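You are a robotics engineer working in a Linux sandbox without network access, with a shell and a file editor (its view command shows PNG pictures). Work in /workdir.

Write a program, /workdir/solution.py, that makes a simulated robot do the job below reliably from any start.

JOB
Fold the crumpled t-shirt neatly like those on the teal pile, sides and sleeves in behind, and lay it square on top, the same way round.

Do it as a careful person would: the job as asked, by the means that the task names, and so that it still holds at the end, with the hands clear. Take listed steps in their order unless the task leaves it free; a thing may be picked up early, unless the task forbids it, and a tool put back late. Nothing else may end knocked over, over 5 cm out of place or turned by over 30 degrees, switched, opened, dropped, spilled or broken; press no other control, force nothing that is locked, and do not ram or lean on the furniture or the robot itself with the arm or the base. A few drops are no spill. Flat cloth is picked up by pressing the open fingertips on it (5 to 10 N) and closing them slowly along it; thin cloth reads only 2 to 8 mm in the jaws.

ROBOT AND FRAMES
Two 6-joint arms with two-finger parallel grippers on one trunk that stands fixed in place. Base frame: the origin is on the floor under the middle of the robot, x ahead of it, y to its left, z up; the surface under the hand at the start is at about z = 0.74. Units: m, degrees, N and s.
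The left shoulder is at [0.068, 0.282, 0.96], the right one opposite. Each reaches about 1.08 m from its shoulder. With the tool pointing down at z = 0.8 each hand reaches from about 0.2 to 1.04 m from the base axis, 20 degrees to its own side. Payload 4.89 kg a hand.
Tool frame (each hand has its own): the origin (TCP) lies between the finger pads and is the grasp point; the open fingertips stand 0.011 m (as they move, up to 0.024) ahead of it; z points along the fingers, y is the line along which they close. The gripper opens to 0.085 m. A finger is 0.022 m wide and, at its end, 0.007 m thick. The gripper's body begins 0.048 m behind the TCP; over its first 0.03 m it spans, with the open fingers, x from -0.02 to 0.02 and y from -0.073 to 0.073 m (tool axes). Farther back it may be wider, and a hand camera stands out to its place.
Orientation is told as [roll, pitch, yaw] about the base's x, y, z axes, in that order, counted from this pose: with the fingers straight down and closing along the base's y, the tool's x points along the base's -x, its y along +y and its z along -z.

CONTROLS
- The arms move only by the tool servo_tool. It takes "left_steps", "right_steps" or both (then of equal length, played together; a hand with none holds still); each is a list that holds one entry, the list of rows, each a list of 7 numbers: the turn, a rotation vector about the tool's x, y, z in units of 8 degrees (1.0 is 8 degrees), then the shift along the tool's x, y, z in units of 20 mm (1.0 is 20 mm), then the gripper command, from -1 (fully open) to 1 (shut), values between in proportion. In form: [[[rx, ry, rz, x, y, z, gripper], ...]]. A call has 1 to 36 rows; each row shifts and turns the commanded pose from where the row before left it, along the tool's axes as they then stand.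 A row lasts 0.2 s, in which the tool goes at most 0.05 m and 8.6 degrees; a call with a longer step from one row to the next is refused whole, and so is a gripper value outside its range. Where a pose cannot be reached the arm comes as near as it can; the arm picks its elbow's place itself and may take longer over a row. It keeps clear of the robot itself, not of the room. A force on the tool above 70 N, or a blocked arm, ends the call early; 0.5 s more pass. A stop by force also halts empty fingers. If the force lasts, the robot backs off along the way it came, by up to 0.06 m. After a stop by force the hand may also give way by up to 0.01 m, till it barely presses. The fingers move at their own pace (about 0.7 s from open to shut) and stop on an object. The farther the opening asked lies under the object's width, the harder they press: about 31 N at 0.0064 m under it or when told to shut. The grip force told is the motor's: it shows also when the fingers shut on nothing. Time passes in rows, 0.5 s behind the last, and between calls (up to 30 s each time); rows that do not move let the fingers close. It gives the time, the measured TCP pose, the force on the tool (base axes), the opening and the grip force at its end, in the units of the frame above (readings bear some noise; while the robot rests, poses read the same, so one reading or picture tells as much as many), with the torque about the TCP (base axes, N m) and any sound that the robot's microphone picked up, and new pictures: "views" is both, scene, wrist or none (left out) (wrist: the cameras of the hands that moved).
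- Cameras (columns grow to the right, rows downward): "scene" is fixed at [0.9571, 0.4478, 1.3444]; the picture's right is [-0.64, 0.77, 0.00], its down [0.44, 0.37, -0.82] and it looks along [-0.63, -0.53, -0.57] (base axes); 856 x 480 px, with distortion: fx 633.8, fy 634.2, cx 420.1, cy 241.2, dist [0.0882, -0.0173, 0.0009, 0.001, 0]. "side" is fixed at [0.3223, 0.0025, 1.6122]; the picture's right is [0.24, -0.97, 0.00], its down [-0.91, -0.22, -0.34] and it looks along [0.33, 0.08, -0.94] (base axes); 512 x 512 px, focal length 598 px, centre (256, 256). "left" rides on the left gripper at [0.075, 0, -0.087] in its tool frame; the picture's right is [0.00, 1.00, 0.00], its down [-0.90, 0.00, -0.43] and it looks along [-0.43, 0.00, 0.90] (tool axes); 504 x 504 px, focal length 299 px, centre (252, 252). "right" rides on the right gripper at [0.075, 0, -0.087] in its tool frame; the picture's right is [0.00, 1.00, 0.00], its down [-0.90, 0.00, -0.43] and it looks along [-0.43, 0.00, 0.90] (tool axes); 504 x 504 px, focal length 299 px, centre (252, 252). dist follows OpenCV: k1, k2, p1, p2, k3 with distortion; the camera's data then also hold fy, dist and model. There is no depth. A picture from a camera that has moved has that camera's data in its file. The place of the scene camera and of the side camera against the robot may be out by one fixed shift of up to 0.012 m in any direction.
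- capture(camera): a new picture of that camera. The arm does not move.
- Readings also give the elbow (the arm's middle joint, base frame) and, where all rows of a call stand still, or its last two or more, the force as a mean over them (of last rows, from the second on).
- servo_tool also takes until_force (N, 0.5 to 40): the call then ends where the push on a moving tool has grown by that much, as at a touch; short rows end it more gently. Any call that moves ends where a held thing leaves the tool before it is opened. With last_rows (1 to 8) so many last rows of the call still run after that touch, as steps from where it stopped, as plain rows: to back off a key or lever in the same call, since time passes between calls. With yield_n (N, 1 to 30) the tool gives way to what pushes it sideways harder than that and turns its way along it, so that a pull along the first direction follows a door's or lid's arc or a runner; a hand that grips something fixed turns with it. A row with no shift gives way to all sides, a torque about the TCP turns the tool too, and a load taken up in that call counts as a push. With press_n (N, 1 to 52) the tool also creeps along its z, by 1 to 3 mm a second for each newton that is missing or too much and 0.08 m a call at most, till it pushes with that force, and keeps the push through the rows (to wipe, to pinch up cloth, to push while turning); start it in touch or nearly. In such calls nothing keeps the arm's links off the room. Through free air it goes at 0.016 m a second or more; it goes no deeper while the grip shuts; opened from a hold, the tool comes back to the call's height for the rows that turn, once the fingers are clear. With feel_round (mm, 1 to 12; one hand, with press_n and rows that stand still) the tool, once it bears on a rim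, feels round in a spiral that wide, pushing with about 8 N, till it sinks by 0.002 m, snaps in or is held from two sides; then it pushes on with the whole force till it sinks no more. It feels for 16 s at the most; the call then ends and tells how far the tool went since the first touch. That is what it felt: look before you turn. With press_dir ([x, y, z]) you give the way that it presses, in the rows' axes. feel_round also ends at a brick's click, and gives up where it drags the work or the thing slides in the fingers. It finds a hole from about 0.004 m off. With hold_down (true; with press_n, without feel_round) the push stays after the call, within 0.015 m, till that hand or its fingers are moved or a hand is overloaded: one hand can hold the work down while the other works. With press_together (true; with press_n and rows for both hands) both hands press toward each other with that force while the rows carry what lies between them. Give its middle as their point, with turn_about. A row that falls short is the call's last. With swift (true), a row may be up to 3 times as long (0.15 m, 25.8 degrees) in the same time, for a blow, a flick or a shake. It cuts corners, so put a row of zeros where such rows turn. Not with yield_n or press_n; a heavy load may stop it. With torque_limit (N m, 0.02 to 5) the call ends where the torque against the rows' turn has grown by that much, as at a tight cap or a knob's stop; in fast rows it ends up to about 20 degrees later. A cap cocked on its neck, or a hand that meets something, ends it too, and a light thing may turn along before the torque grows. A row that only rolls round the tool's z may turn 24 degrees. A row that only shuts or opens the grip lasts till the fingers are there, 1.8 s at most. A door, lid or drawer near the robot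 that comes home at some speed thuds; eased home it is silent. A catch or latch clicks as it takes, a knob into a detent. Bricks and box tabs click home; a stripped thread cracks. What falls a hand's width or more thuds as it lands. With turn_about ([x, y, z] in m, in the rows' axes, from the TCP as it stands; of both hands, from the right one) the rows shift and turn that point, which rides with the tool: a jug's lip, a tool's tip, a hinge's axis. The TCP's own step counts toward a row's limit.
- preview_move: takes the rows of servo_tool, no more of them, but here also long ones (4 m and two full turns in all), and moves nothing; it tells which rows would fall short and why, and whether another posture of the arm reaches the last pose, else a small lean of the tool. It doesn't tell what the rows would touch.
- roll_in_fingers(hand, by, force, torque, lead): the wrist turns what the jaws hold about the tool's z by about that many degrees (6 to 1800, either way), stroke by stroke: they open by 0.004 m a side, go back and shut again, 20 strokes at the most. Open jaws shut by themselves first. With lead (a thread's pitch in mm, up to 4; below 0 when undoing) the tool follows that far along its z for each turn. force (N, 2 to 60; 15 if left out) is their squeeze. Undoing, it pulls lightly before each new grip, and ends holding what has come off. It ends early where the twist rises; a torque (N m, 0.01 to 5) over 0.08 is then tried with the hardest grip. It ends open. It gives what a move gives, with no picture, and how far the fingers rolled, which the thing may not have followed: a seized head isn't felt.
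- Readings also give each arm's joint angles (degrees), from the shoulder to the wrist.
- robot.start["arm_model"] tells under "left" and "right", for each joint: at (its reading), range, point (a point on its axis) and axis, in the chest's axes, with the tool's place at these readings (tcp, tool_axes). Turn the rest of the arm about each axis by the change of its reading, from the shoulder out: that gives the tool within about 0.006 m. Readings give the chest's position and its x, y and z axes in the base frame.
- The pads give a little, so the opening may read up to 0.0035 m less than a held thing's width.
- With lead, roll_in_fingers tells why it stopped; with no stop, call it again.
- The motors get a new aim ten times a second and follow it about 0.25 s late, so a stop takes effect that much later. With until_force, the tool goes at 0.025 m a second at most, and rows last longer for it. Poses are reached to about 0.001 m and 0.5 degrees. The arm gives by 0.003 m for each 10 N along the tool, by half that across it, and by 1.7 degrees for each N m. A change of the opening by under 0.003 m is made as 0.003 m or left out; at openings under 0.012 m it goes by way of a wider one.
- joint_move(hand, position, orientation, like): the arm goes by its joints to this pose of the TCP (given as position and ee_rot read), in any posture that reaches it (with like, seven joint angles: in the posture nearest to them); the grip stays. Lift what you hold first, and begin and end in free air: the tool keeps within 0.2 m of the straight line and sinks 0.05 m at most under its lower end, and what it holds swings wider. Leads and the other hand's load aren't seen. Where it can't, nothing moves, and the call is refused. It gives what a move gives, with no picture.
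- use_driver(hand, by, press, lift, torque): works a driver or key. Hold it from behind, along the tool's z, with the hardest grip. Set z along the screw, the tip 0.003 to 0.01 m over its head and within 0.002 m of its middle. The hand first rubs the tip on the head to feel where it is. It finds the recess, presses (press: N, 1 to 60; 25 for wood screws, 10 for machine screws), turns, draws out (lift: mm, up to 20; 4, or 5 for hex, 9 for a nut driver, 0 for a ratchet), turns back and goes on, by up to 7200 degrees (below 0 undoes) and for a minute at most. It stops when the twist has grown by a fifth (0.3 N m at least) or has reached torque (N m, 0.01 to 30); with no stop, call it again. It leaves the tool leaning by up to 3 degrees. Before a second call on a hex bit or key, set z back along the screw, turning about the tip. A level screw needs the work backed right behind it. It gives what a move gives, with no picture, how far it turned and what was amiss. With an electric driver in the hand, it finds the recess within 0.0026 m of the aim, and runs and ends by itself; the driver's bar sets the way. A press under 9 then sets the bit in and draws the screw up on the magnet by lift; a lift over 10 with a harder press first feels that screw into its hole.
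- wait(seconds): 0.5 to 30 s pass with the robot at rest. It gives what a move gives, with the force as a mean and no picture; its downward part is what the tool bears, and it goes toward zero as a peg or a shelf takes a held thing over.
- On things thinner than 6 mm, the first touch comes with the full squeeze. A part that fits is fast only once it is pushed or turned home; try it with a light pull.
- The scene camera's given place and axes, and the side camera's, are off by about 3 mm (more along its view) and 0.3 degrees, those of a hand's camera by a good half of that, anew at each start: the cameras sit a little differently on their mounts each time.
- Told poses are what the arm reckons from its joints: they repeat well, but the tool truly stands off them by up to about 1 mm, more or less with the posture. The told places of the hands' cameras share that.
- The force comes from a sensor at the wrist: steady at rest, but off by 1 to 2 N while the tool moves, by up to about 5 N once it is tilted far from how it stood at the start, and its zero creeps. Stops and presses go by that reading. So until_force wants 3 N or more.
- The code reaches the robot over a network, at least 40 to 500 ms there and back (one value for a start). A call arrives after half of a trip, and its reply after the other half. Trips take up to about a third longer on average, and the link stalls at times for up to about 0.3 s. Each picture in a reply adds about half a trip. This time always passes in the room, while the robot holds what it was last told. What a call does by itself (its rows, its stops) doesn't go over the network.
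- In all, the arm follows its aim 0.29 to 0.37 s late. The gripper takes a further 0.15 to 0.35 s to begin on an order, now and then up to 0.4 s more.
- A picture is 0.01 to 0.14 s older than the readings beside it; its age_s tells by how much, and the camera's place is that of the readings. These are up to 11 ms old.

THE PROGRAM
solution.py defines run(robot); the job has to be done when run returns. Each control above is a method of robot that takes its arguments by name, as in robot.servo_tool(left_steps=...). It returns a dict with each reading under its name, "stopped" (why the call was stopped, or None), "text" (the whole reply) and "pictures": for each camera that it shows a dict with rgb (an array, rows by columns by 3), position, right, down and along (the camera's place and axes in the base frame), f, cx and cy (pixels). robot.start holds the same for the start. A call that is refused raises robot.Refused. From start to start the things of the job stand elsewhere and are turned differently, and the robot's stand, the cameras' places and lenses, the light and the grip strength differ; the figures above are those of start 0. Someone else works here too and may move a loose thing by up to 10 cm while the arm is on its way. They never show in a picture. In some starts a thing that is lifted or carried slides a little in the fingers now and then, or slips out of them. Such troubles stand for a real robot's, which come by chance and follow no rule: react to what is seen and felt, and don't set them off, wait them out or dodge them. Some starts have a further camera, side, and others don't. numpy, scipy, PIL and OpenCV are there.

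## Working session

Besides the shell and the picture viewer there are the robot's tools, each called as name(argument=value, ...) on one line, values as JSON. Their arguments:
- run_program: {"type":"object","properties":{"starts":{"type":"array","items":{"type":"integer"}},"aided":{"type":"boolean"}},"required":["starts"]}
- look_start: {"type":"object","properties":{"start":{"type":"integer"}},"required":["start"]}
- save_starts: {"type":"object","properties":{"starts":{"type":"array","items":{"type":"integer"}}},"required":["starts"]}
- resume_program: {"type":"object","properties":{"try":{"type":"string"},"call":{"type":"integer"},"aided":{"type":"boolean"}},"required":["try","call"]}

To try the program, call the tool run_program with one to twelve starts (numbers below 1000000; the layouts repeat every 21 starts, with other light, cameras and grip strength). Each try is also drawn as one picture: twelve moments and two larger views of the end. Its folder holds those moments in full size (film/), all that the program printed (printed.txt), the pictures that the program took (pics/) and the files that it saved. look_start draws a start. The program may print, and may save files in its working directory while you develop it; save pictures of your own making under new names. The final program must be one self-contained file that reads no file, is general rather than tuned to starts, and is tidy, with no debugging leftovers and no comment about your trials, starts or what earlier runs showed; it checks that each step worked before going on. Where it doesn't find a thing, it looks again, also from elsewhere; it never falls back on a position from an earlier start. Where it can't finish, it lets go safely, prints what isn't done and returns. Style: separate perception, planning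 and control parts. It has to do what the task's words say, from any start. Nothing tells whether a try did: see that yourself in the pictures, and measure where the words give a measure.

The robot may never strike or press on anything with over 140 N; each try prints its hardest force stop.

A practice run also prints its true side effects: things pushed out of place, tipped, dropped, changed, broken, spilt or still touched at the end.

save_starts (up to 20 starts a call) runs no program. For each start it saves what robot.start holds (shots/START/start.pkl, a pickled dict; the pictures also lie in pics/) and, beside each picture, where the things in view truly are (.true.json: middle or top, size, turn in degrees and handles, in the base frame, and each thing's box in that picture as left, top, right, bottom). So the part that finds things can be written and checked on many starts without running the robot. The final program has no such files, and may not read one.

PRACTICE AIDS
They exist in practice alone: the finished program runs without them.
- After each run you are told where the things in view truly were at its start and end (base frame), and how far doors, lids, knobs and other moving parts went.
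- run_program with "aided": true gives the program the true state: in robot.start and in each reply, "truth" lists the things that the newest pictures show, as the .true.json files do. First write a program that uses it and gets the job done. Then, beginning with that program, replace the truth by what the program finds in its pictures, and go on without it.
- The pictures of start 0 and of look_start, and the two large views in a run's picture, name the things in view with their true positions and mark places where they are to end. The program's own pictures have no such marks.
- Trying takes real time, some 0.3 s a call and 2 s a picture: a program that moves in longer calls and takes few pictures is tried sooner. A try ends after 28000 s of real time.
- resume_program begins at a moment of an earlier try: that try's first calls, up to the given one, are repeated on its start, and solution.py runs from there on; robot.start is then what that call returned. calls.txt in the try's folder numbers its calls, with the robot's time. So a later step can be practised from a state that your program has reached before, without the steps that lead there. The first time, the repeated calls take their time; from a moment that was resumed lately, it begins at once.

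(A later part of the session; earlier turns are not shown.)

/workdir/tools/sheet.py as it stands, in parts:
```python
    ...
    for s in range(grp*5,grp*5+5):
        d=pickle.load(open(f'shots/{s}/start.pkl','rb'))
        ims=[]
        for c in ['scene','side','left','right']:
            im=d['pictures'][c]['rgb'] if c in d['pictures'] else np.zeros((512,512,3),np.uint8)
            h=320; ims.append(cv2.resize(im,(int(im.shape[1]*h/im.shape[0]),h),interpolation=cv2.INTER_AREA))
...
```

View /workdir/view/sheet0.jpg

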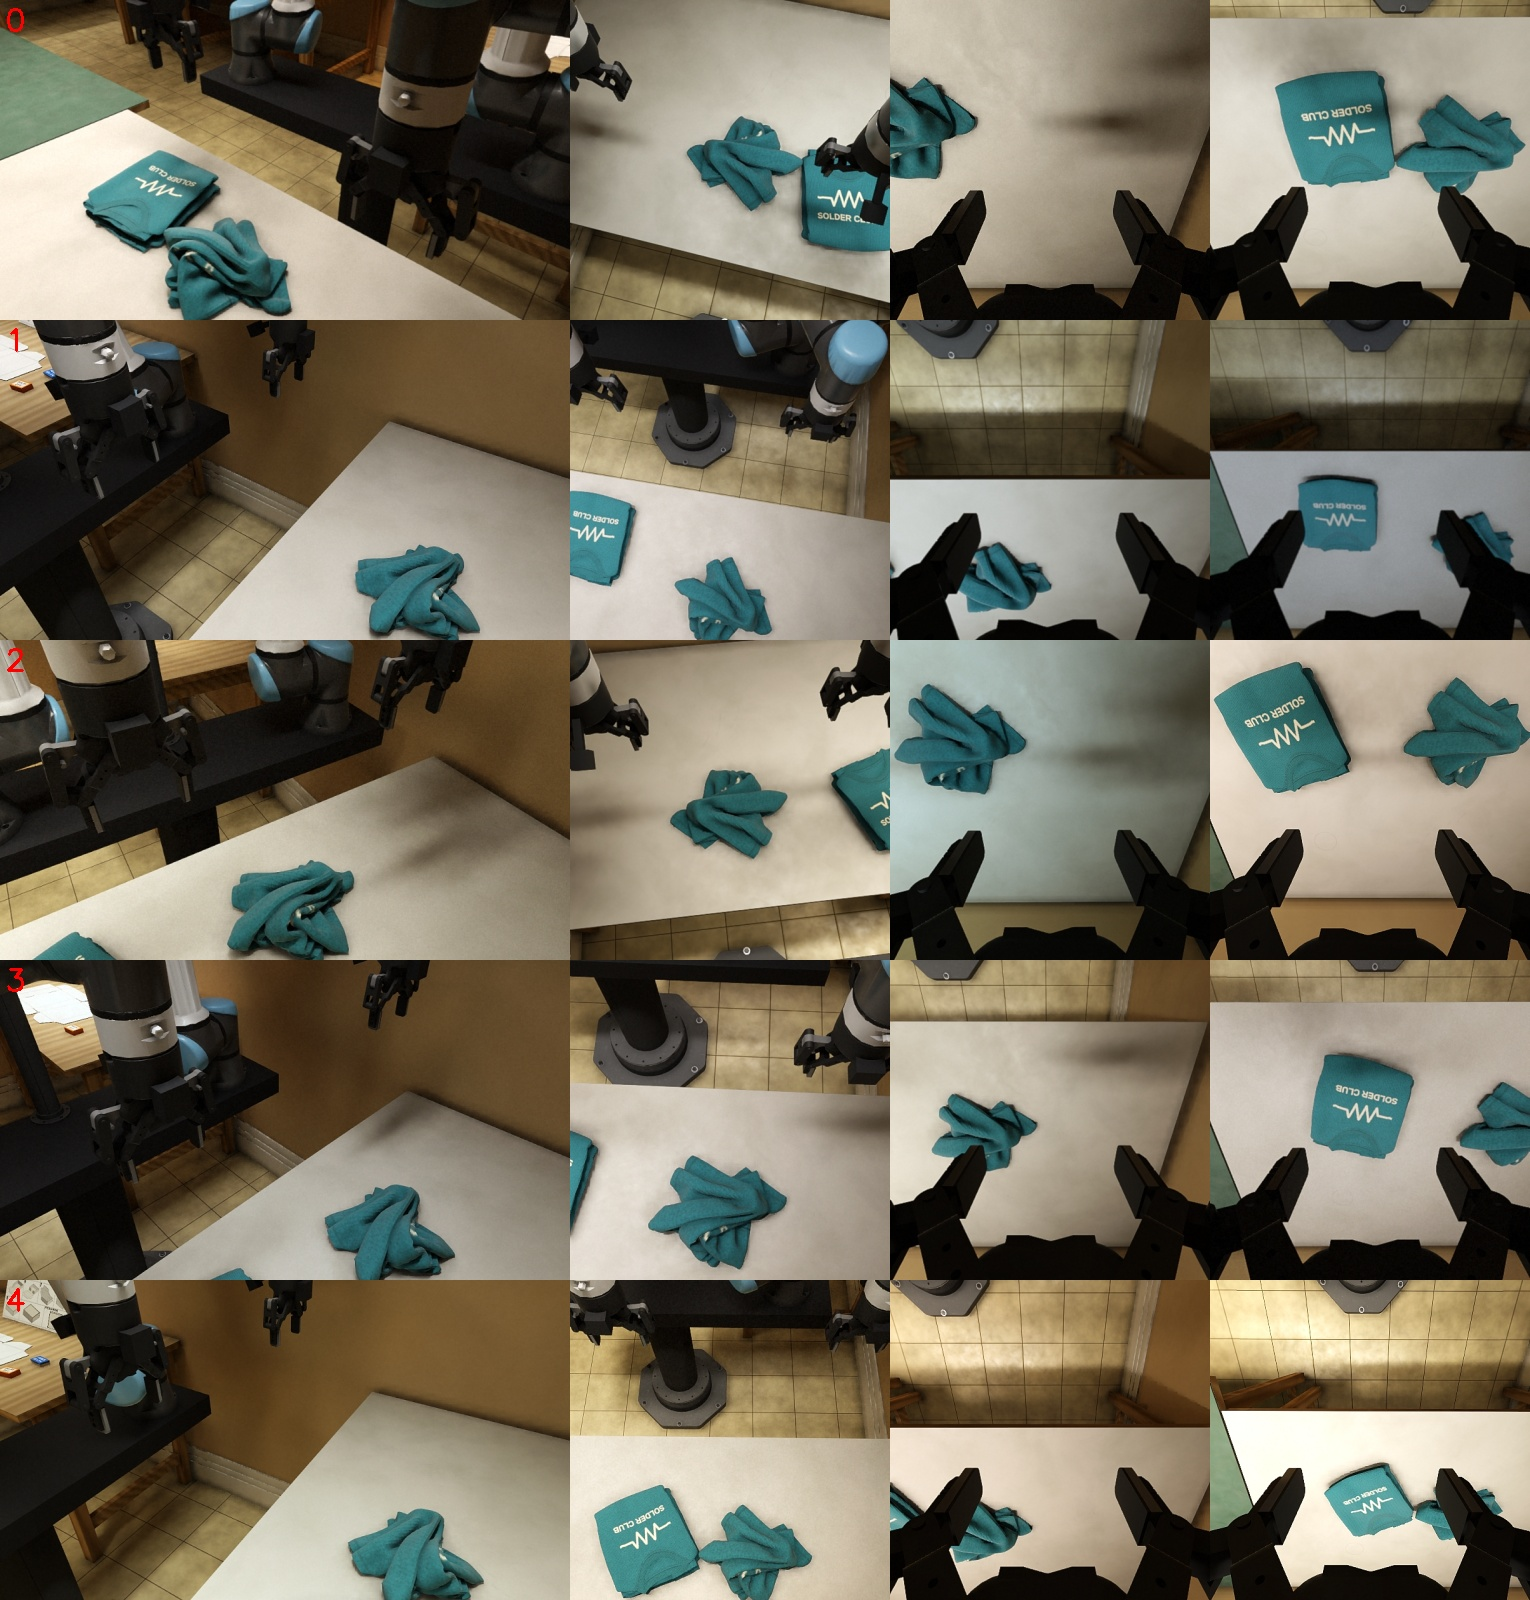

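View /workdir/view/sheet1.jpg

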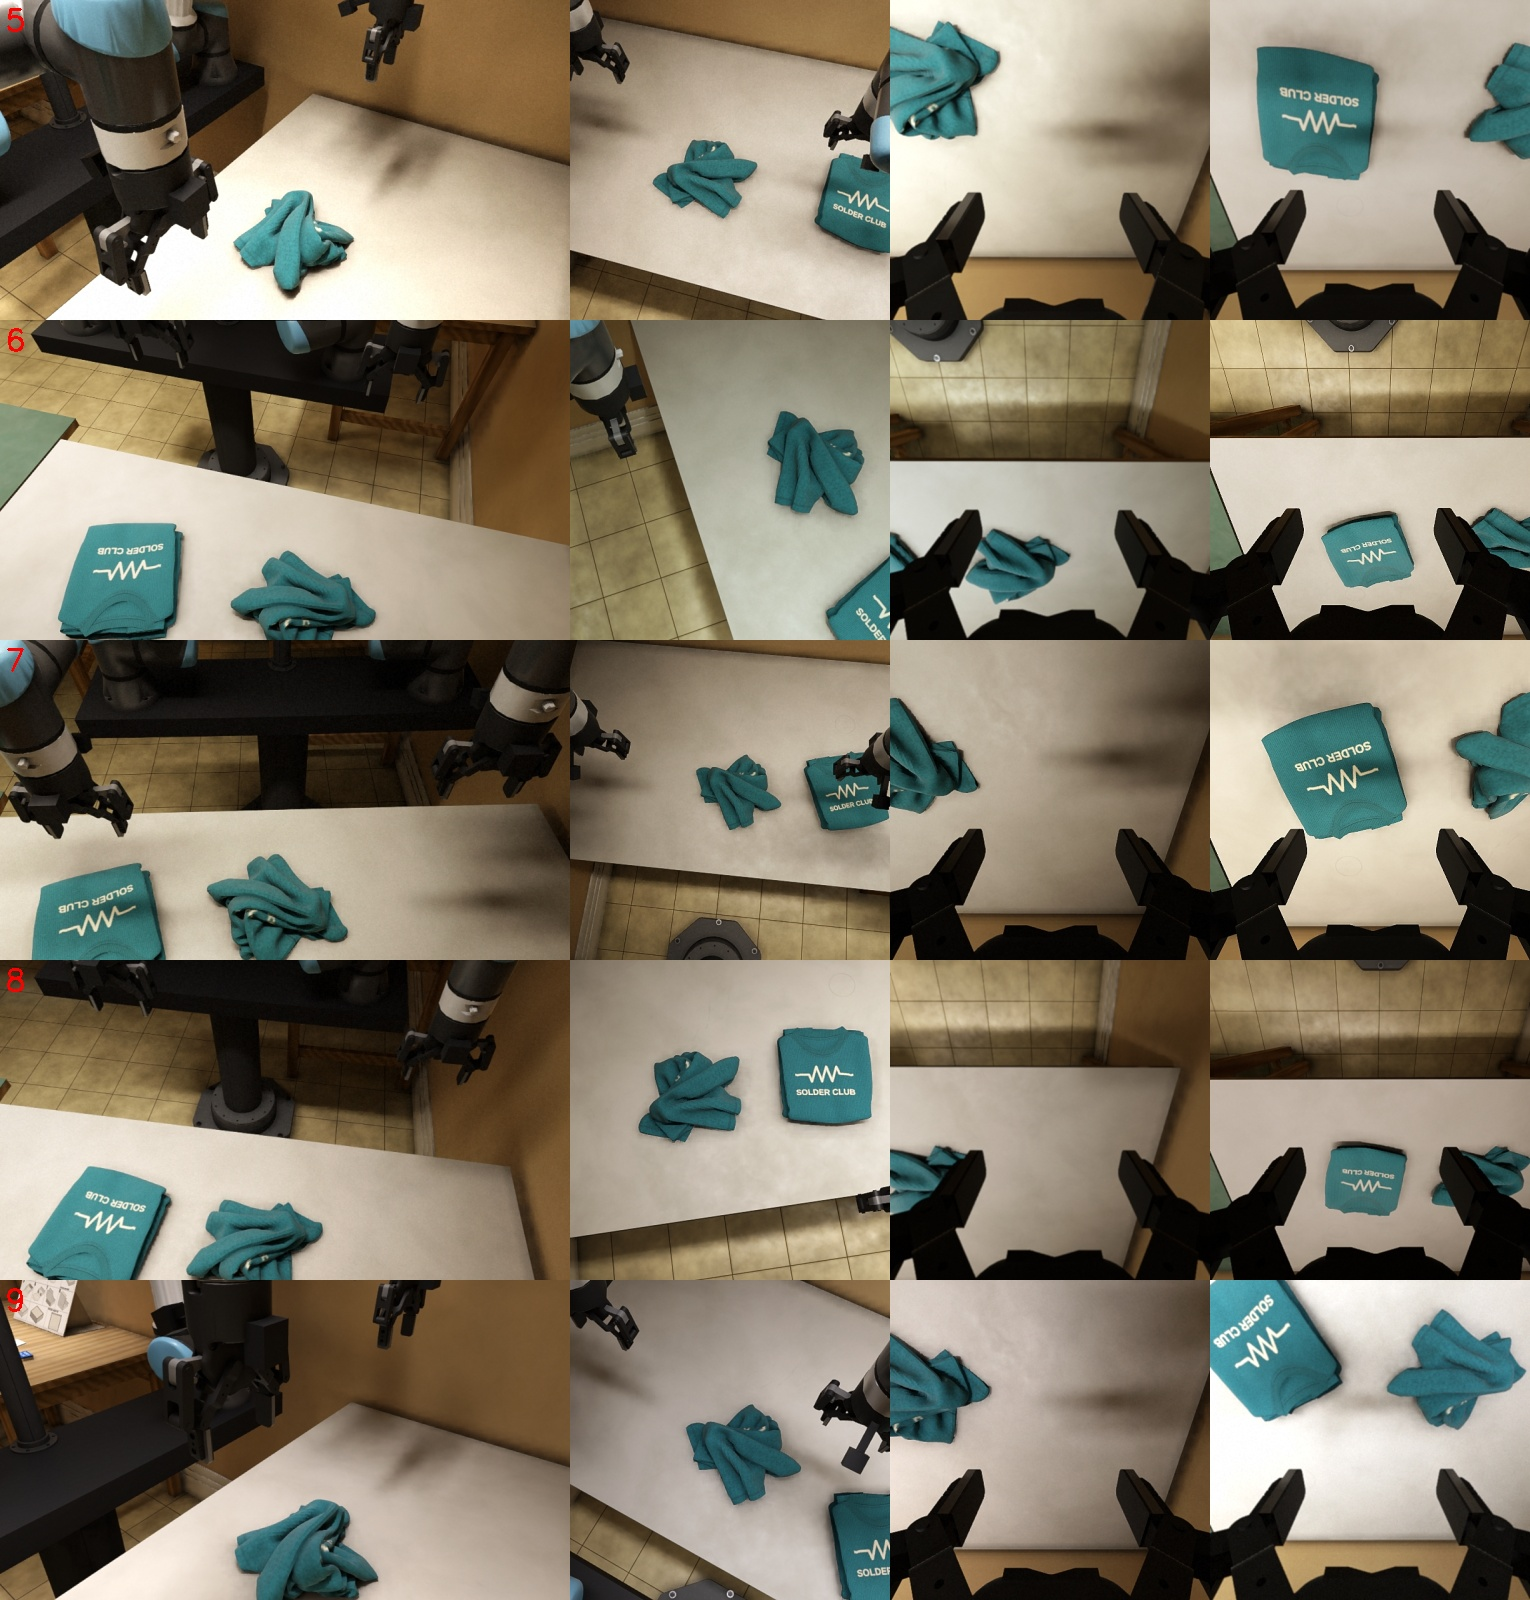

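View /workdir/view/sheet2.jpg

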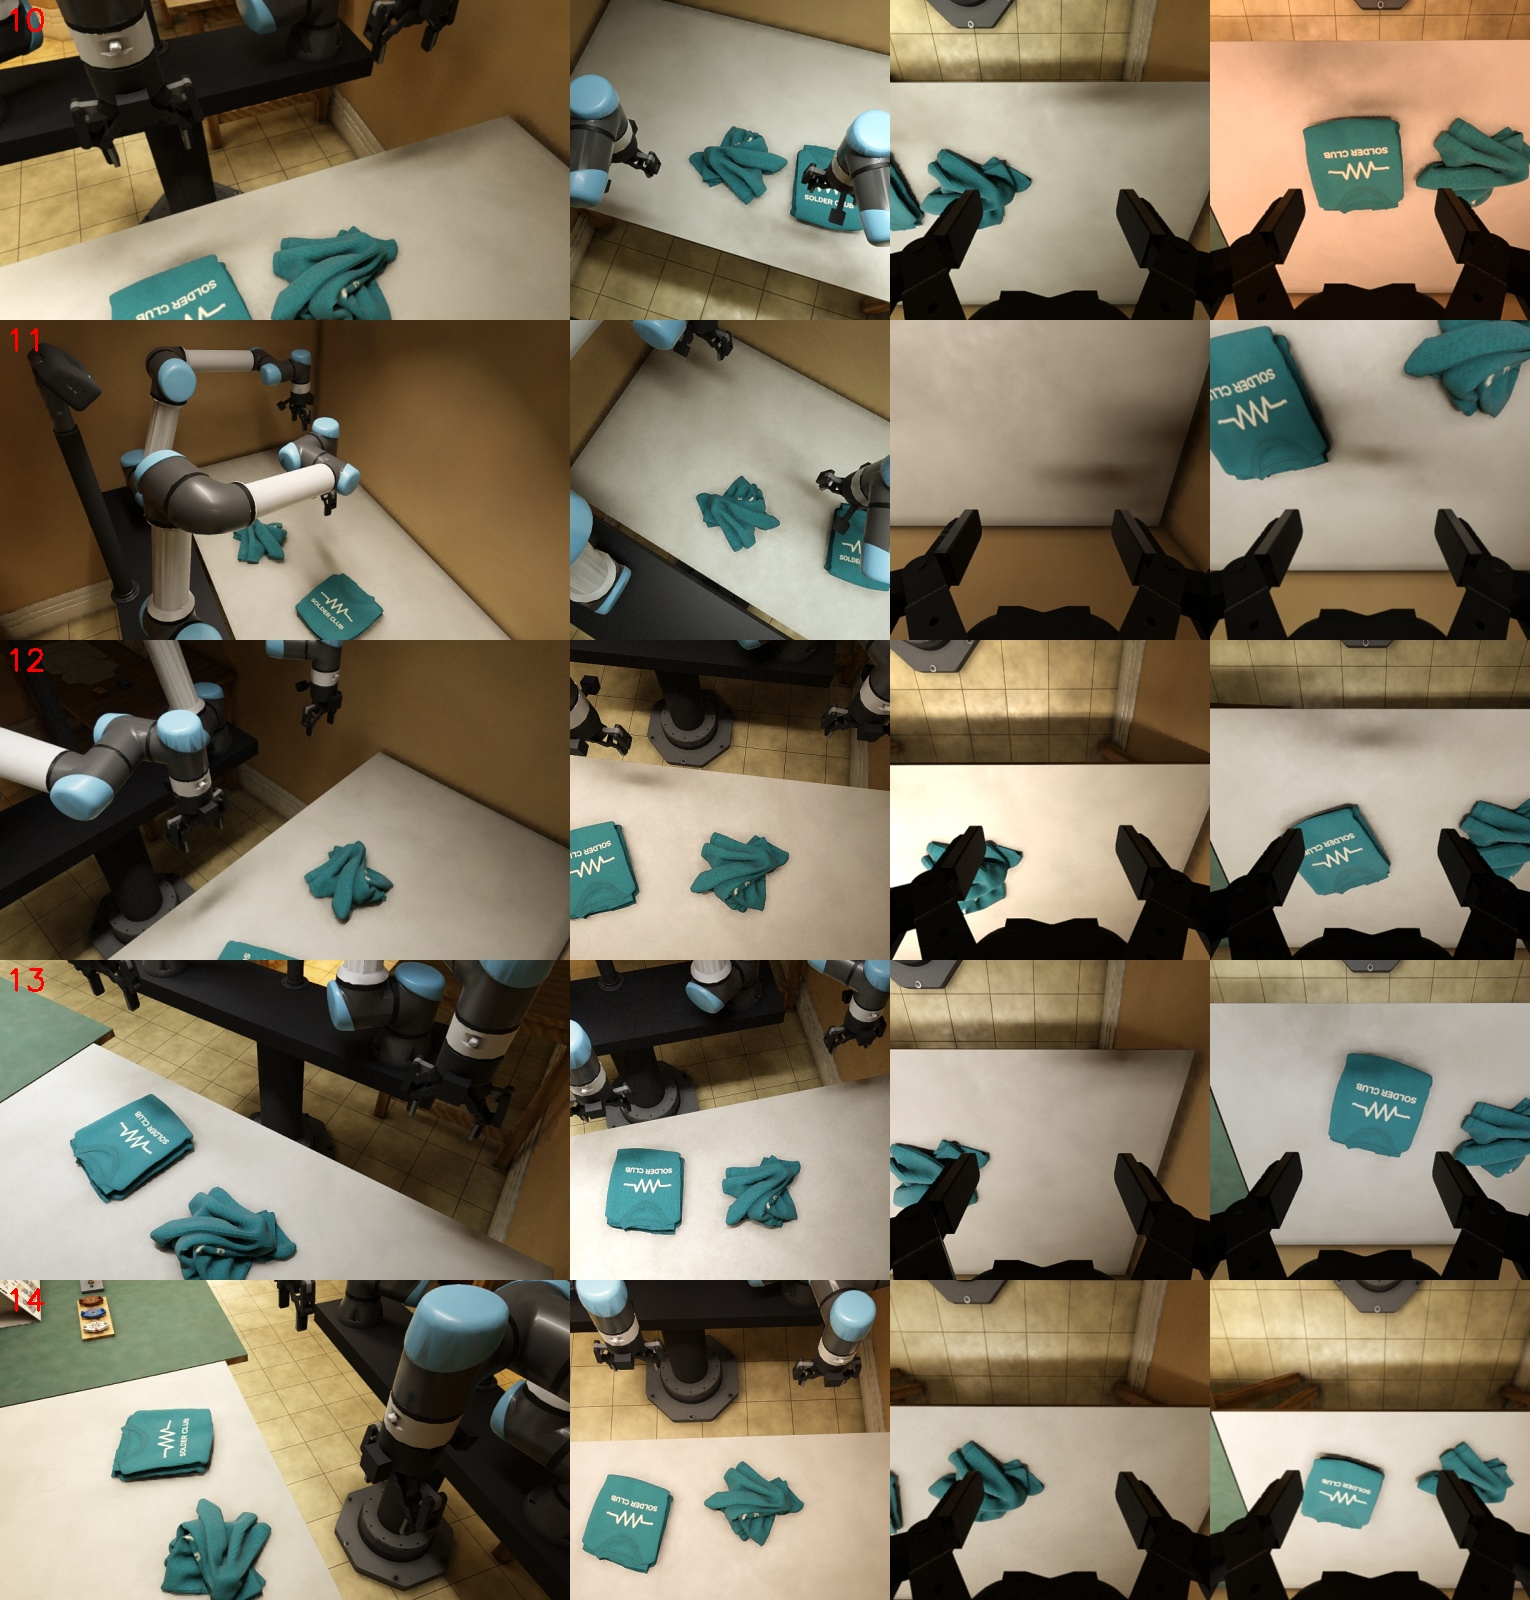

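View /workdir/view/sheet3.jpg

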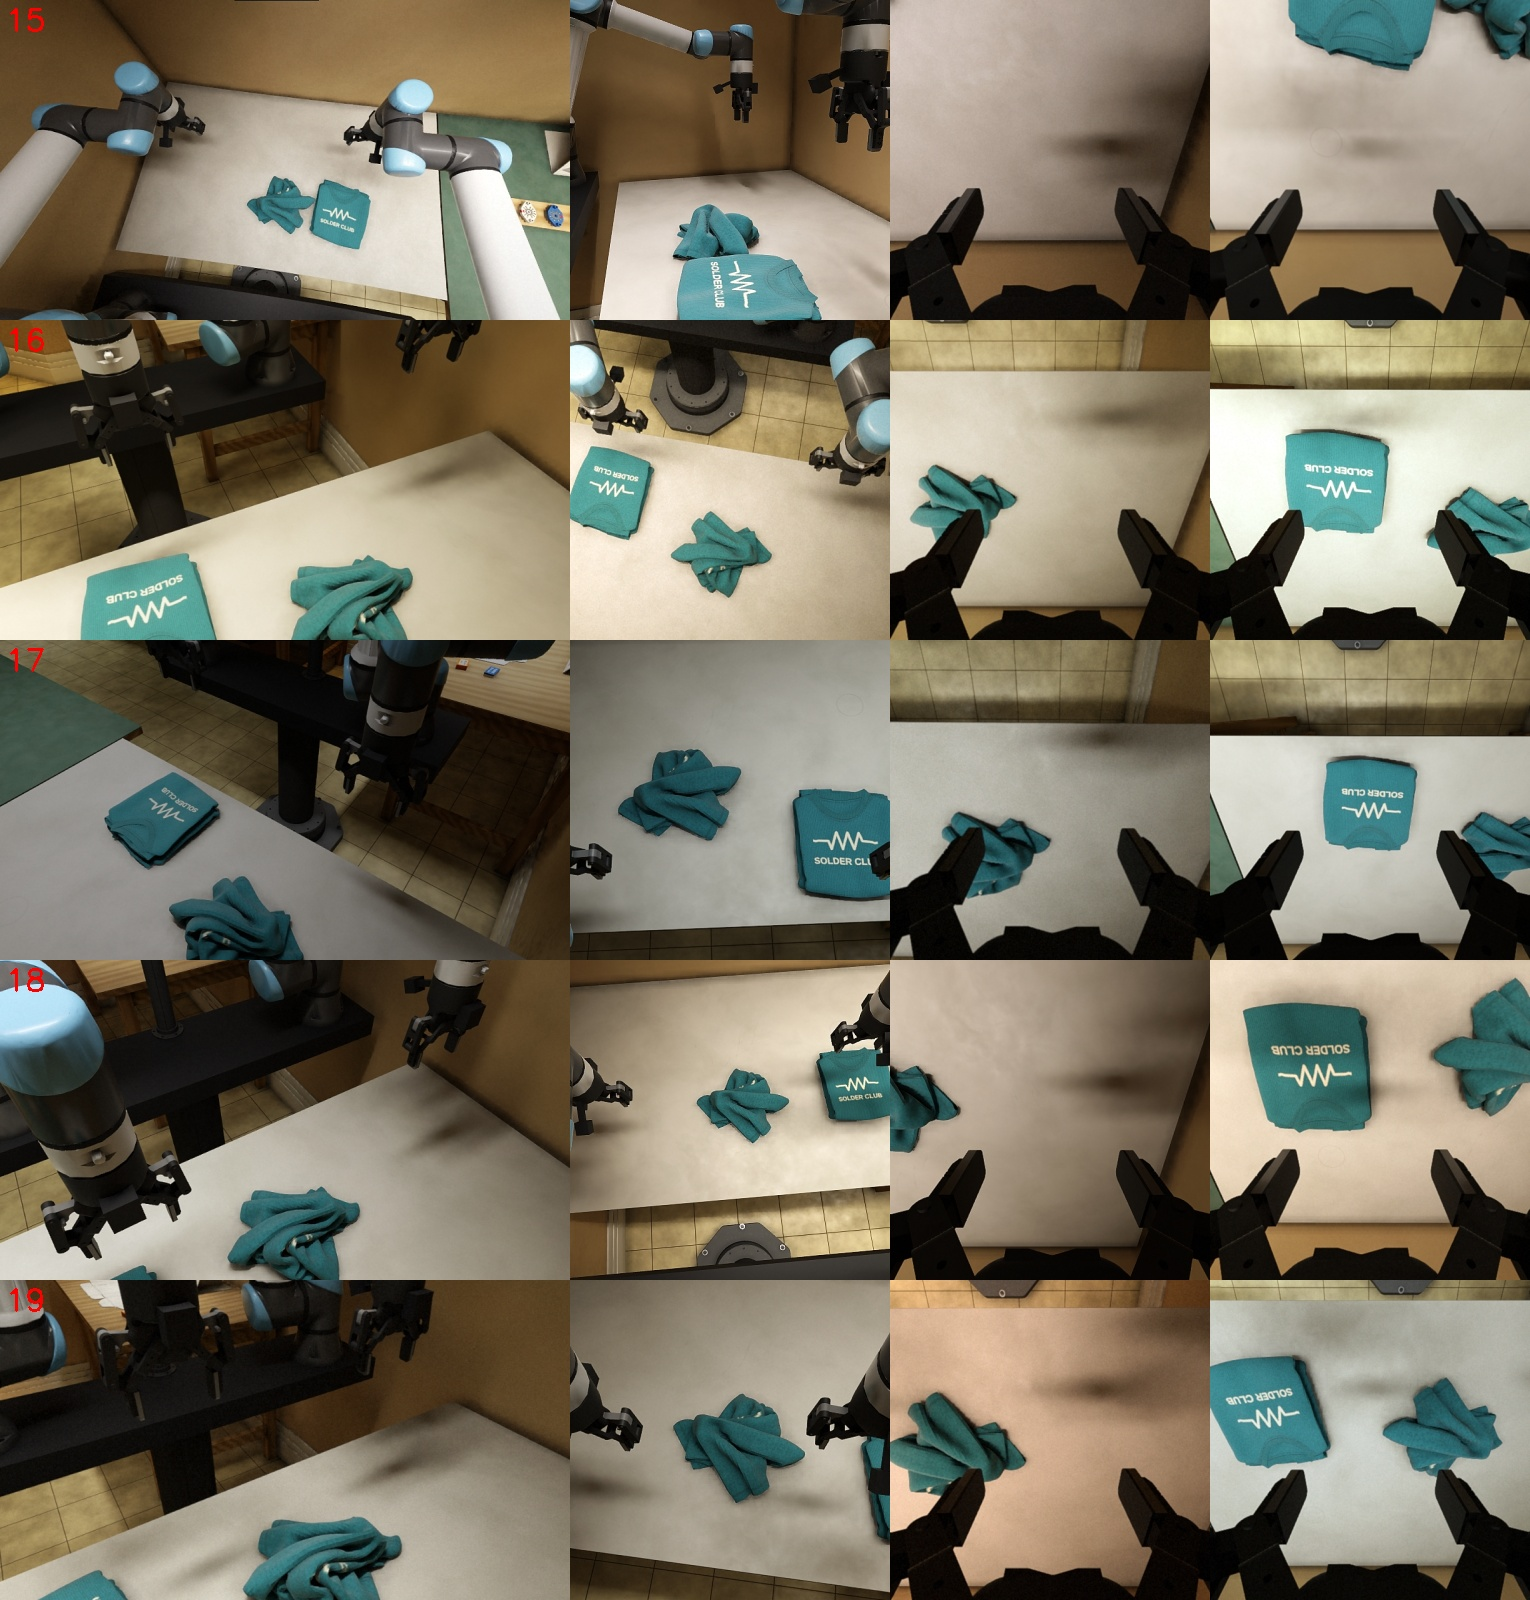

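```bash
cd /workdir; cat > tools/geo.py <<'E'
import numpy as np, cv2, pickle, json
def project(c,P):
    P=np.asarray(P,float); d=P-np.asarray(c['position'])
    x=d@np.asarray(c['right']); y=d@np.asarray(c['down']); z=d@np.asarray(c['along'])
    z=np.where(z>1e-3,z,np.nan)
    x=x/z; y=y/z
    if c.get('dist') is not None:
        k1,k2,p1,p2,k3=c['dist']; r2=x*x+y*y
        bad=r2>1.5
        s=1+k1*r2+k2*r2*r2+k3*r2**3
        x,y=x*s+2*p1*x*y+p2*(r2+2*x*x), y*s+p1*(r2+2*y*y)+2*p2*x*y
        x=np.where(bad,np.nan,x)
    return np.stack([c['f']*x+c['cx'], c.get('fy',c['f'])*y+c['cy']],-1)
def ortho(c,z=0.74,xr=(0.1,1.4),yr=(-0.9,1.1),res=0.002):
    xs=np.arange(xr[1],xr[0],-res); ys=np.arange(yr[1],yr[0],-res)
    X,Y=np.meshgrid(xs,ys,indexing='ij')
    uv=np.nan_to_num(project(c,np.stack([X,Y,np.full_like(X,z)],-1)),nan=-10).astype(np.float32)
    return cv2.remap(c['rgb'],uv[...,0],uv[...,1],cv2.INTER_LINEAR)
E
cat > tools/t1.py <<'E'
import sys; sys.path.insert(0,'tools')
from geo import *
import glob
for s in range(20):
    t=None
    for f in glob.glob(f'shots/{s}/pics/*.true.json'):
        for th in json.load(open(f))['things']:
            if th['name']=='teal t-shirt': t=th
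    oc=np.array(t['own_corners'])-t['centre']; n=np.array(t['neck'])-t['centre']
    a=np.arctan2(oc[3,1],oc[3,0]); R=np.array([[np.cos(a),np.sin(a)],[-np.sin(a),np.cos(a)]])
    print(s,round(np.degrees(a)),np.round(oc[:,:2]@R.T,3).tolist(),np.round(n[:2]@R.T,3), [k for k in t])
ims=[]
for s in (15,11,1,8,13,0):
    d=pickle.load(open(f'shots/{s}/start.pkl','rb'))
    acc=np.zeros((650,1000,3),np.uint8)
    for c in ['left','right','side','scene']:
        o=ortho(d['pictures'][c])[:650,:1000]; m=(o.max(-1)>70)
        acc[m]=o[m]
    for x in np.arange(0.2,1.4,0.2): cv2.line(acc,(0,int((1.4-x)/0.002)),(1000,int((1.4-x)/0.002)),(255,0,0),1); cv2.putText(acc,f'{x:.1f}',(0,int((1.4-x)/0.002)),0,0.7,(255,255,0),2)
    for y in np.arange(-0.8,1.1,0.2): cv2.line(acc,(int((1.1-y)/0.002),0),(int((1.1-y)/0.002),650),(255,0,0),1); cv2.putText(acc,f'{y:.1f}',(int((1.1-y)/0.002),20),0,0.7,(255,255,0),2)
    ims.append(cv2.resize(acc,None,fx=0.7,fy=0.7,interpolation=cv2.INTER_AREA))
cv2.imwrite('view/o.jpg',np.vstack([np.hstack(ims[i:i+2]) for i in (0,2,4)])[...,::-1])
E
python3 tools/t1.py
```

```text
0 92 [[-0.023, 0.055], [0.024, 0.029], [-0.033, -0.01], [0.146, 0.0]] [ 0.038 -0.041] ['name', 'centre', 'corners', 'top_z', 'own_corners', 'lies_open', 'neck', 'box']
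1 71 [[-0.023, 0.056], [0.024, 0.028], [-0.034, -0.01], [0.146, -0.0]] [ 0.038 -0.041] ['name', 'centre', 'corners', 'top_z', 'own_corners', 'lies_open', 'neck', 'box']
2 91 [[-0.023, 0.055], [0.025, 0.029], [-0.033, -0.009], [0.146, 0.0]] [ 0.038 -0.04 ] ['name', 'centre', 'corners', 'top_z', 'own_corners', 'lies_open', 'neck', 'box']
3 100 [[-0.023, 0.056], [0.024, 0.028], [-0.034, -0.009], [0.146, -0.0]] [ 0.038 -0.04 ] ['name', 'centre', 'corners', 'top_z', 'own_corners', 'lies_open', 'neck', 'box']
4 85 [[-0.023, 0.055], [0.024, 0.029], [-0.033, -0.009], [0.146, 0.0]] [ 0.037 -0.04 ] ['name', 'centre', 'corners', 'top_z', 'own_corners', 'lies_open', 'neck', 'box']
5 109 [[-0.023, 0.056], [0.024, 0.029], [-0.034, -0.009], [0.146, 0.0]] [ 0.038 -0.041] ['name', 'centre', 'corners', 'top_z', 'own_corners', 'lies_open', 'neck', 'box']
6 97 [[-0.023, 0.054], [0.024, 0.028], [-0.034, -0.01], [0.146, 0.0]] [ 0.038 -0.041] ['name', 'centre', 'corners', 'top_z', 'own_corners', 'lies_open', 'neck', 'box']
7 67 [[-0.022, 0.056], [0.024, 0.028], [-0.033, -0.01], [0.147, 0.0]] [ 0.038 -0.041] ['name', 'centre', 'corners', 'top_z', 'own_corners', 'lies_open', 'neck', 'box']
8 115 [[-0.022, 0.057], [0.024, 0.029], [-0.034, -0.009], [0.146, 0.0]] [ 0.038 -0.04 ] ['name', 'centre', 'corners', 'top_z', 'own_corners', 'lies_open', 'neck', 'box']
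9 92 [[-0.022, 0.056], [0.024, 0.028], [-0.033, -0.009], [0.146, -0.0]] [ 0.038 -0.04 ] ['name', 'centre', 'corners', 'top_z', 'own_corners', 'lies_open', 'neck', 'box']
10 99 [[-0.023, 0.055], [0.024, 0.029], [-0.034, -0.009], [0.146, 0.0]] [ 0.038 -0.041] ['name', 'centre', 'corners', 'top_z', 'own_corners', 'lies_open', 'neck', 'box']
11 99 [[-0.023, 0.056], [0.024, 0.029], [-0.034, -0.009], [0.146, 0.0]] [ 0.037 -0.04 ] ['name', 'centre', 'corners', 'top_z', 'own_corners', 'lies_open', 'neck']
12 112 [[-0.023, 0.055], [0.024, 0.028], [-0.033, -0.01], [0.146, -0.0]] [ 0.039 -0.041] ['name', 'centre', 'corners', 'top_z', 'own_corners', 'lies_open', 'neck', 'box']
13 114 [[-0.022, 0.055], [0.024, 0.028], [-0.034, -0.01], [0.146, -0.0]] [ 0.037 -0.041] ['name', 'centre', 'corners', 'top_z', 'own_corners', 'lies_open', 'neck', 'box']
14 84 [[-0.023, 0.056], [0.024, 0.029], [-0.034, -0.009], [0.146, 0.0]] [ 0.038 -0.04 ] ['name', 'centre', 'corners', 'top_z', 'own_corners', 'lies_open', 'neck', 'box']
15 97 [[-0.023, 0.055], [0.024, 0.029], [-0.033, -0.009], [0.146, -0.0]] [ 0.037 -0.04 ] ['name', 'centre', 'corners', 'top_z', 'own_corners', 'lies_open', 'neck']
16 96 [[-0.023, 0.055], [0.023, 0.028], [-0.034, -0.011], [0.146, -0.0]] [ 0.038 -0.041] ['name', 'centre', 'corners', 'top_z', 'own_corners', 'lies_open', 'neck', 'box']
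17 102 [[-0.023, 0.055], [0.025, 0.028], [-0.034, -0.01], [0.146, -0.0]] [ 0.038 -0.041] ['name', 'centre', 'corners', 'top_z', 'own_corners', 'lies_open', 'neck', 'box']
18 81 [[-0.022, 0.055], [0.025, 0.028], [-0.033, -0.01], [0.146, -0.0]] [ 0.038 -0.04 ] ['name', 'centre', 'corners', 'top_z', 'own_corners', 'lies_open', 'neck', 'box']
19 78 [[-0.022, 0.056], [0.025, 0.029], [-0.034, -0.009], [0.146, 0.0]] [ 0.038 -0.04 ] ['name', 'centre', 'corners', 'top_z', 'own_corners', 'lies_open', 'neck', 'box']
```

View /workdir/view/o.jpg

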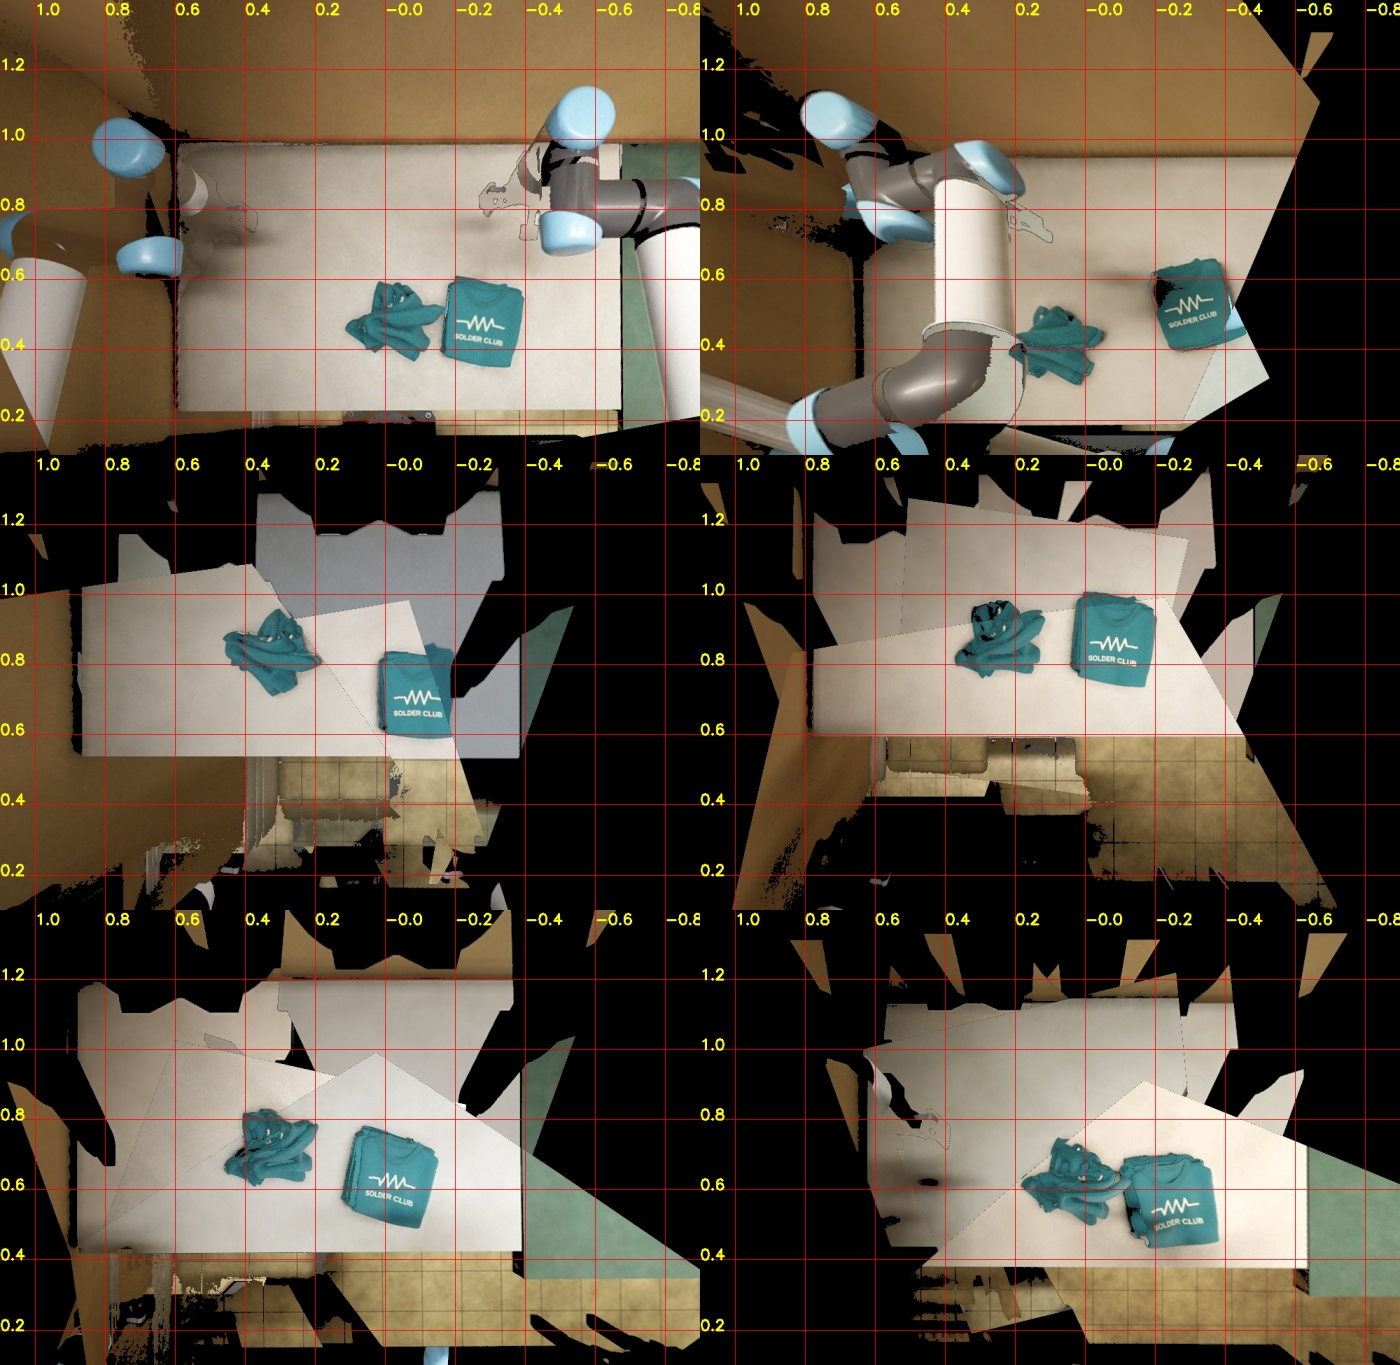

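```bash
cd /workdir; which gcc g++ cc clang rustc go; cat > tools/lib0.py <<'E'
import time, pickle
import numpy as np, cv2
from scipy.spatial.transform import Rotation as Rot, Slerp
R0=np.diag([-1.,1.,-1.])
HANDS=('left','right')
def rot(roll=0,pitch=0,yaw=0):
    return Rot.from_euler('xyz',[roll,pitch,yaw],degrees=True).as_matrix()@R0
def tilt(yaw=0,pitch=0,roll=0):
    return rot(roll,pitch,yaw)
def gap_cmd(g): return float(np.clip(1-2*g/0.085,-1,1))
class Bot:
    def __init__(s,robot):
        s.r=robot; s.last=robot.start; s.n=0; s.t0=time.time()
        s.grip={h:(1.0 if robot.start[h+'_grip_force']>3 else gap_cmd(robot.start[h+'_finger_gap'])) for h in HANDS}
        s.truth=robot.start.get('truth')
    def pos(s,h): return np.array(s.last[h+'_position'],float)
    def R(s,h): return rot(*s.last[h+'_ee_rot'])
    def note(s,r,tag=''):
        s.last=r; s.n+=1
        if r.get('truth'): s.truth=r['truth']
        print(f"[{s.n}] {tag} t={r['t']} real={time.time()-s.t0:.0f}",' | '.join(f"{h[0]} {r[h+'_position']} {r[h+'_ee_rot']} F{r[h+'_force']} gap {r[h+'_finger_gap']} {r[h+'_grip_force']}" for h in HANDS),r['stopped'] or '',flush=True)
        return r
    def shirt(s):
        for t in (s.truth['things'] if isinstance(s.truth,dict) else s.truth or []):
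            if t['name']=='teal t-shirt': return t
    def play(s,paths,tag='',**kw):
        """paths: hand -> list of (p,R,grip) one per row"""
        n=max(len(p) for p in paths.values()); views=kw.pop('views',None)
        for i0 in range(0,n,36):
            args={}
            for h,path in paths.items():
                path=list(path)+[path[-1]]*(n-len(path))
                p,R=(s.pos(h),s.R(h)) if i0==0 else path[i0-1][:2]
                rows=[]
                for q,Q,g in path[i0:i0+36]:
                    w=Rot.from_matrix(R.T@Q).as_rotvec(degrees=True)/8
                    rows.append([*map(float,w),*map(float,R.T@(q-p)/0.02),float(g)]); p,R=q,Q
                    s.grip[h]=g
                args[h+'_steps']=[rows]
            if views and i0+36>=n: args['views']=views
            r=s.note(s.r.servo_tool(**args,**kw),tag)
            if r['stopped']: break
        return r
    def go(s,tag='',step=0.048,turn=8.3,hold=0,**kw):
        """left=/right= list of waypoints (p,R[,grip]) (None keeps); synchronised per waypoint"""
        W={h:kw.pop(h) for h in HANDS if h in kw}
        W={h:(w if isinstance(w,list) else [w]) for h,w in W.items()}
        cur={h:(s.pos(h),s.R(h),s.grip[h]) for h in W}; paths={h:[] for h in W}
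        for k in range(max(len(w) for w in W.values())):
            tgt={}
            for h,w in W.items():
                e=tuple(w[min(k,len(w)-1)])+(None,)*3
                tgt[h]=tuple(cur[h][i] if e[i] is None else (np.array(e[i],float) if i<2 else e[i]) for i in range(3))
            n=max(1,*[int(np.ceil(max(np.linalg.norm(tgt[h][0]-cur[h][0])/step,np.degrees(Rot.from_matrix(cur[h][1].T@tgt[h][1]).magnitude())/turn))) for h in W])
            for h in W:
                w=Rot.from_matrix(cur[h][1].T@tgt[h][1]).as_rotvec()
                for i in range(1,n+1):
                    a=i/n
                    paths[h].append((cur[h][0]+a*(tgt[h][0]-cur[h][0]),cur[h][1]@Rot.from_rotvec(a*w).as_matrix(),tgt[h][2]))
                cur[h]=tgt[h]
        for h in W: paths[h]+= [paths[h][-1]]*hold
        return s.play(paths,tag,**kw)
    def close(s,hands,n=5,to=1.0,**kw):
        return s.play({h:[(s.pos(h),s.R(h),s.grip[h]+(to-s.grip[h])*(i+1)/n) for i in range(n)] for h in hands},'close',**kw)
    def snap(s,cam):
        r=s.r.capture(camera=cam); s.n+=1
        if r.get('truth'): s.truth=r['truth']
        print(f'[{s.n}] capture',cam,f'real={time.time()-s.t0:.0f}',s.shirt(),flush=True)
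        return r['pictures'][cam]
E
cat > tools/e1.py <<'E'
def run(robot):
    b=Bot(robot); print(b.truth)
    sh=b.shirt(); c=np.array(sh['centre'])
    b.go('view',left=([c[0],c[1]+0.03,0.95],rot(0,25,0)),right=([0.5,-0.35,1.15],rot(0,0,0)),views='wrist')
    print(b.last['text'])
    p=np.array(sh['own_corners'][3]); d=(c-p); d[2]=0; d/=np.linalg.norm(d); p=p+0.02*d
    g=gap_cmd(0.05)
    b.go('above',left=[([p[0],p[1],0.85],rot(0,0,90),g),([p[0],p[1],0.78],None)],views='wrist')
    b.go('touch',left=([p[0],p[1],0.74],None),step=0.005,until_force=5,views='wrist')
    print(b.last['text'])
    b.close(['left'],n=6,press_n=7,views='wrist')
    print(b.last['text'])
    b.go('lift',left=[([p[0],p[1],0.95],None),([0.55,0.3,1.40],None)],right=([0.55,-0.3,1.15],rot(0,-50,90)),views='both')
    print(b.last['text'])
    print(b.shirt())
E
cat tools/lib0.py tools/e1.py > solution.py
```

```text
which: no gcc in (/usr/local/sbin:/usr/local/bin:/usr/sbin:/usr/bin:/sbin:/bin)
which: no g++ in (/usr/local/sbin:/usr/local/bin:/usr/sbin:/usr/bin:/sbin:/bin)
which: no cc in (/usr/local/sbin:/usr/local/bin:/usr/sbin:/usr/bin:/sbin:/bin)
which: no clang in (/usr/local/sbin:/usr/local/bin:/usr/sbin:/usr/bin:/sbin:/bin)
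which: no rustc in (/usr/local/sbin:/usr/local/bin:/usr/sbin:/usr/bin:/sbin:/bin)
which: no go in (/usr/local/sbin:/usr/local/bin:/usr/sbin:/usr/bin:/sbin:/bin)
```

run_program(starts=[0], aided=true)

```text
start 0: the program ran to its end; ended at 20 s after 5 calls; force stops 0; side effects: shirt is still touched; picture: runs/002_start0/film.png
truly, at the start (base frame, m): teal t-shirt middle [0.633, 0.031, 0.766], its own corners (two of the hem, then the upper outer ends) [[0.579, 0.006, 0.746], [0.603, 0.054, 0.742], [0.644, -0.002, 0.741], [0.627, 0.177, 0.747]], the middle of its top edge [0.672, 0.071, 0.742], 20% lying open; folded teal t-shirt middle [0.587, -0.219, 0.771], turned -82.0 degrees; folded teal t-shirt middle [0.599, -0.207, 0.75], turned -84.0 degrees
truly, at the end (base frame, m): teal t-shirt middle [0.554, 0.268, 1.101], its own corners (two of the hem, then the upper outer ends) [[0.562, 0.243, 1.004], [0.535, 0.303, 0.846], [0.593, 0.233, 0.899], [0.547, 0.321, 1.39]], the middle of its top edge [0.577, 0.35, 1.152], 13% lying open; folded teal t-shirt middle [0.587, -0.219, 0.771], turned -82.0 degrees; folded teal t-shirt middle [0.599, -0.207, 0.75], turned -84.0 degrees
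 in row 6 (left hand): the force on the tool changed by as much as was asked; the commanded pose now lies on the row's line, as far along as the tool got
[4] close t=13.9 real=28 l [0.6282, 0.1565, 0.7662] [0.1, -0.1, 90.0] F[-1.6, 0.4, 6.7] gap 0.0032 30.8 | r [0.5001, -0.3498, 1.1496] [0.0, 0.0, 0.0] F[-0.8, -0.5, -0.7] gap 0.0852 0.1 
t: 13.9
left_position: [0.6282, 0.1565, 0.7662]
left_ee_rot: [0.1, -0.1, 90.0]
left_force: [-1.6, 0.4, 6.7]
left_mean force: [-1.89, 0.43, 7.33]
left_moment: [0.01, 0.04, 0.0]
left_finger_gap: 0.0032
left_grip_force: 30.8
left_joint angles: [12.6, 36.5, 0.0, 102.0, 138.4, 90.1, 102.5]
left_elbow: [0.3049, 0.3581, 1.302]
right_position: [0.5001, -0.3498, 1.1496]
right_ee_rot: [0.0, 0.0, 0.0]
right_force: [-0.8, -0.5, -0.7]
right_mean force: [-0.45, -0.53, -0.85]
right_moment: [0.07, -0.09, 0.0]
right_finger_gap: 0.0852
right_grip_force: 0.1
right_joint angles: [-8.4, -9.0, 0.0, 97.3, 88.3, 90.0, -8.5]
right_elbow: [-0.0049, -0.4028, 1.3799]
left joints allow a turn about the tool's z of: [270.0, -70.0]
chest position: [-0.0002, -0.0001, 0.9601]
chest axes: [[1.0, 0.0, 0.0002], [0.0, 1.0, 0.0], [-0.0002, 0.0, 1.0]]
[5] lift t=19.7 real=56 l [0.5469, 0.3004, 1.3966] [0.0, -0.1, 90.0] F[-0.8, 0.9, -0.8] gap 0.0032 30.7 | r [0.5501, -0.2999, 1.1499] [0.0, -50.0, 89.8] F[0.0, -0.6, -1.0] gap 0.0852 0.1 
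t: 19.7
left_position: [0.5469, 0.3004, 1.3966]
left_ee_rot: [0.0, -0.1, 90.0]
left_force: [-0.8, 0.9, -0.8]
left_moment: [-0.11, -0.11, 0.0]
left_finger_gap: 0.0032
left_grip_force: 30.7
left_joint angles: [-1.7, 12.7, 0.0, 34.9, 47.6, 90.1, 88.4]
left_elbow: [0.154, 0.416, 1.3751]
right_position: [0.5501, -0.2999, 1.1499]
right_ee_rot: [0.0, -50.0, 89.8]
right_force: [0.0, -0.6, -1.0]
right_moment: [0.12, 0.12, 0.04]
right_finger_gap: 0.0852
right_grip_force: 0.1
right_joint angles: [-23.4, -0.7, 0.0, 96.1, 70.2, 45.3, -123.7]
right_elbow: [0.058, -0.4111, 1.3849]
left joints allow a turn about the tool's z of: [260.0, -80.0]
right joints allow a turn about the tool's z of: [300.0, -50.0]
chest position: [0.0002, -0.0001, 0.9601]
chest axes: [[1.0, 0.0, -0.0002], [0.0, 1.0, 0.0], [0.0002, 0.0, 1.0]]
{'name': 'teal t-shirt', 'centre': [0.542, 0.265, 1.101], 'corners': [[0.465, 0.181, 0.929], [0.595, 0.159, 0.938], [0.583, 0.361, 1.21], [0.516, 0.371, 0.944]], 'top_z': 1.393, 'own_corners': [[0.553, 0.248, 1.004], [0.506, 0.28, 0.846], [0.58, 0.242, 0.897], [0.547, 0.321, 1.39]], 'lies_open': 0.14, 'neck': [0.567, 0.352, 1.152]}
```

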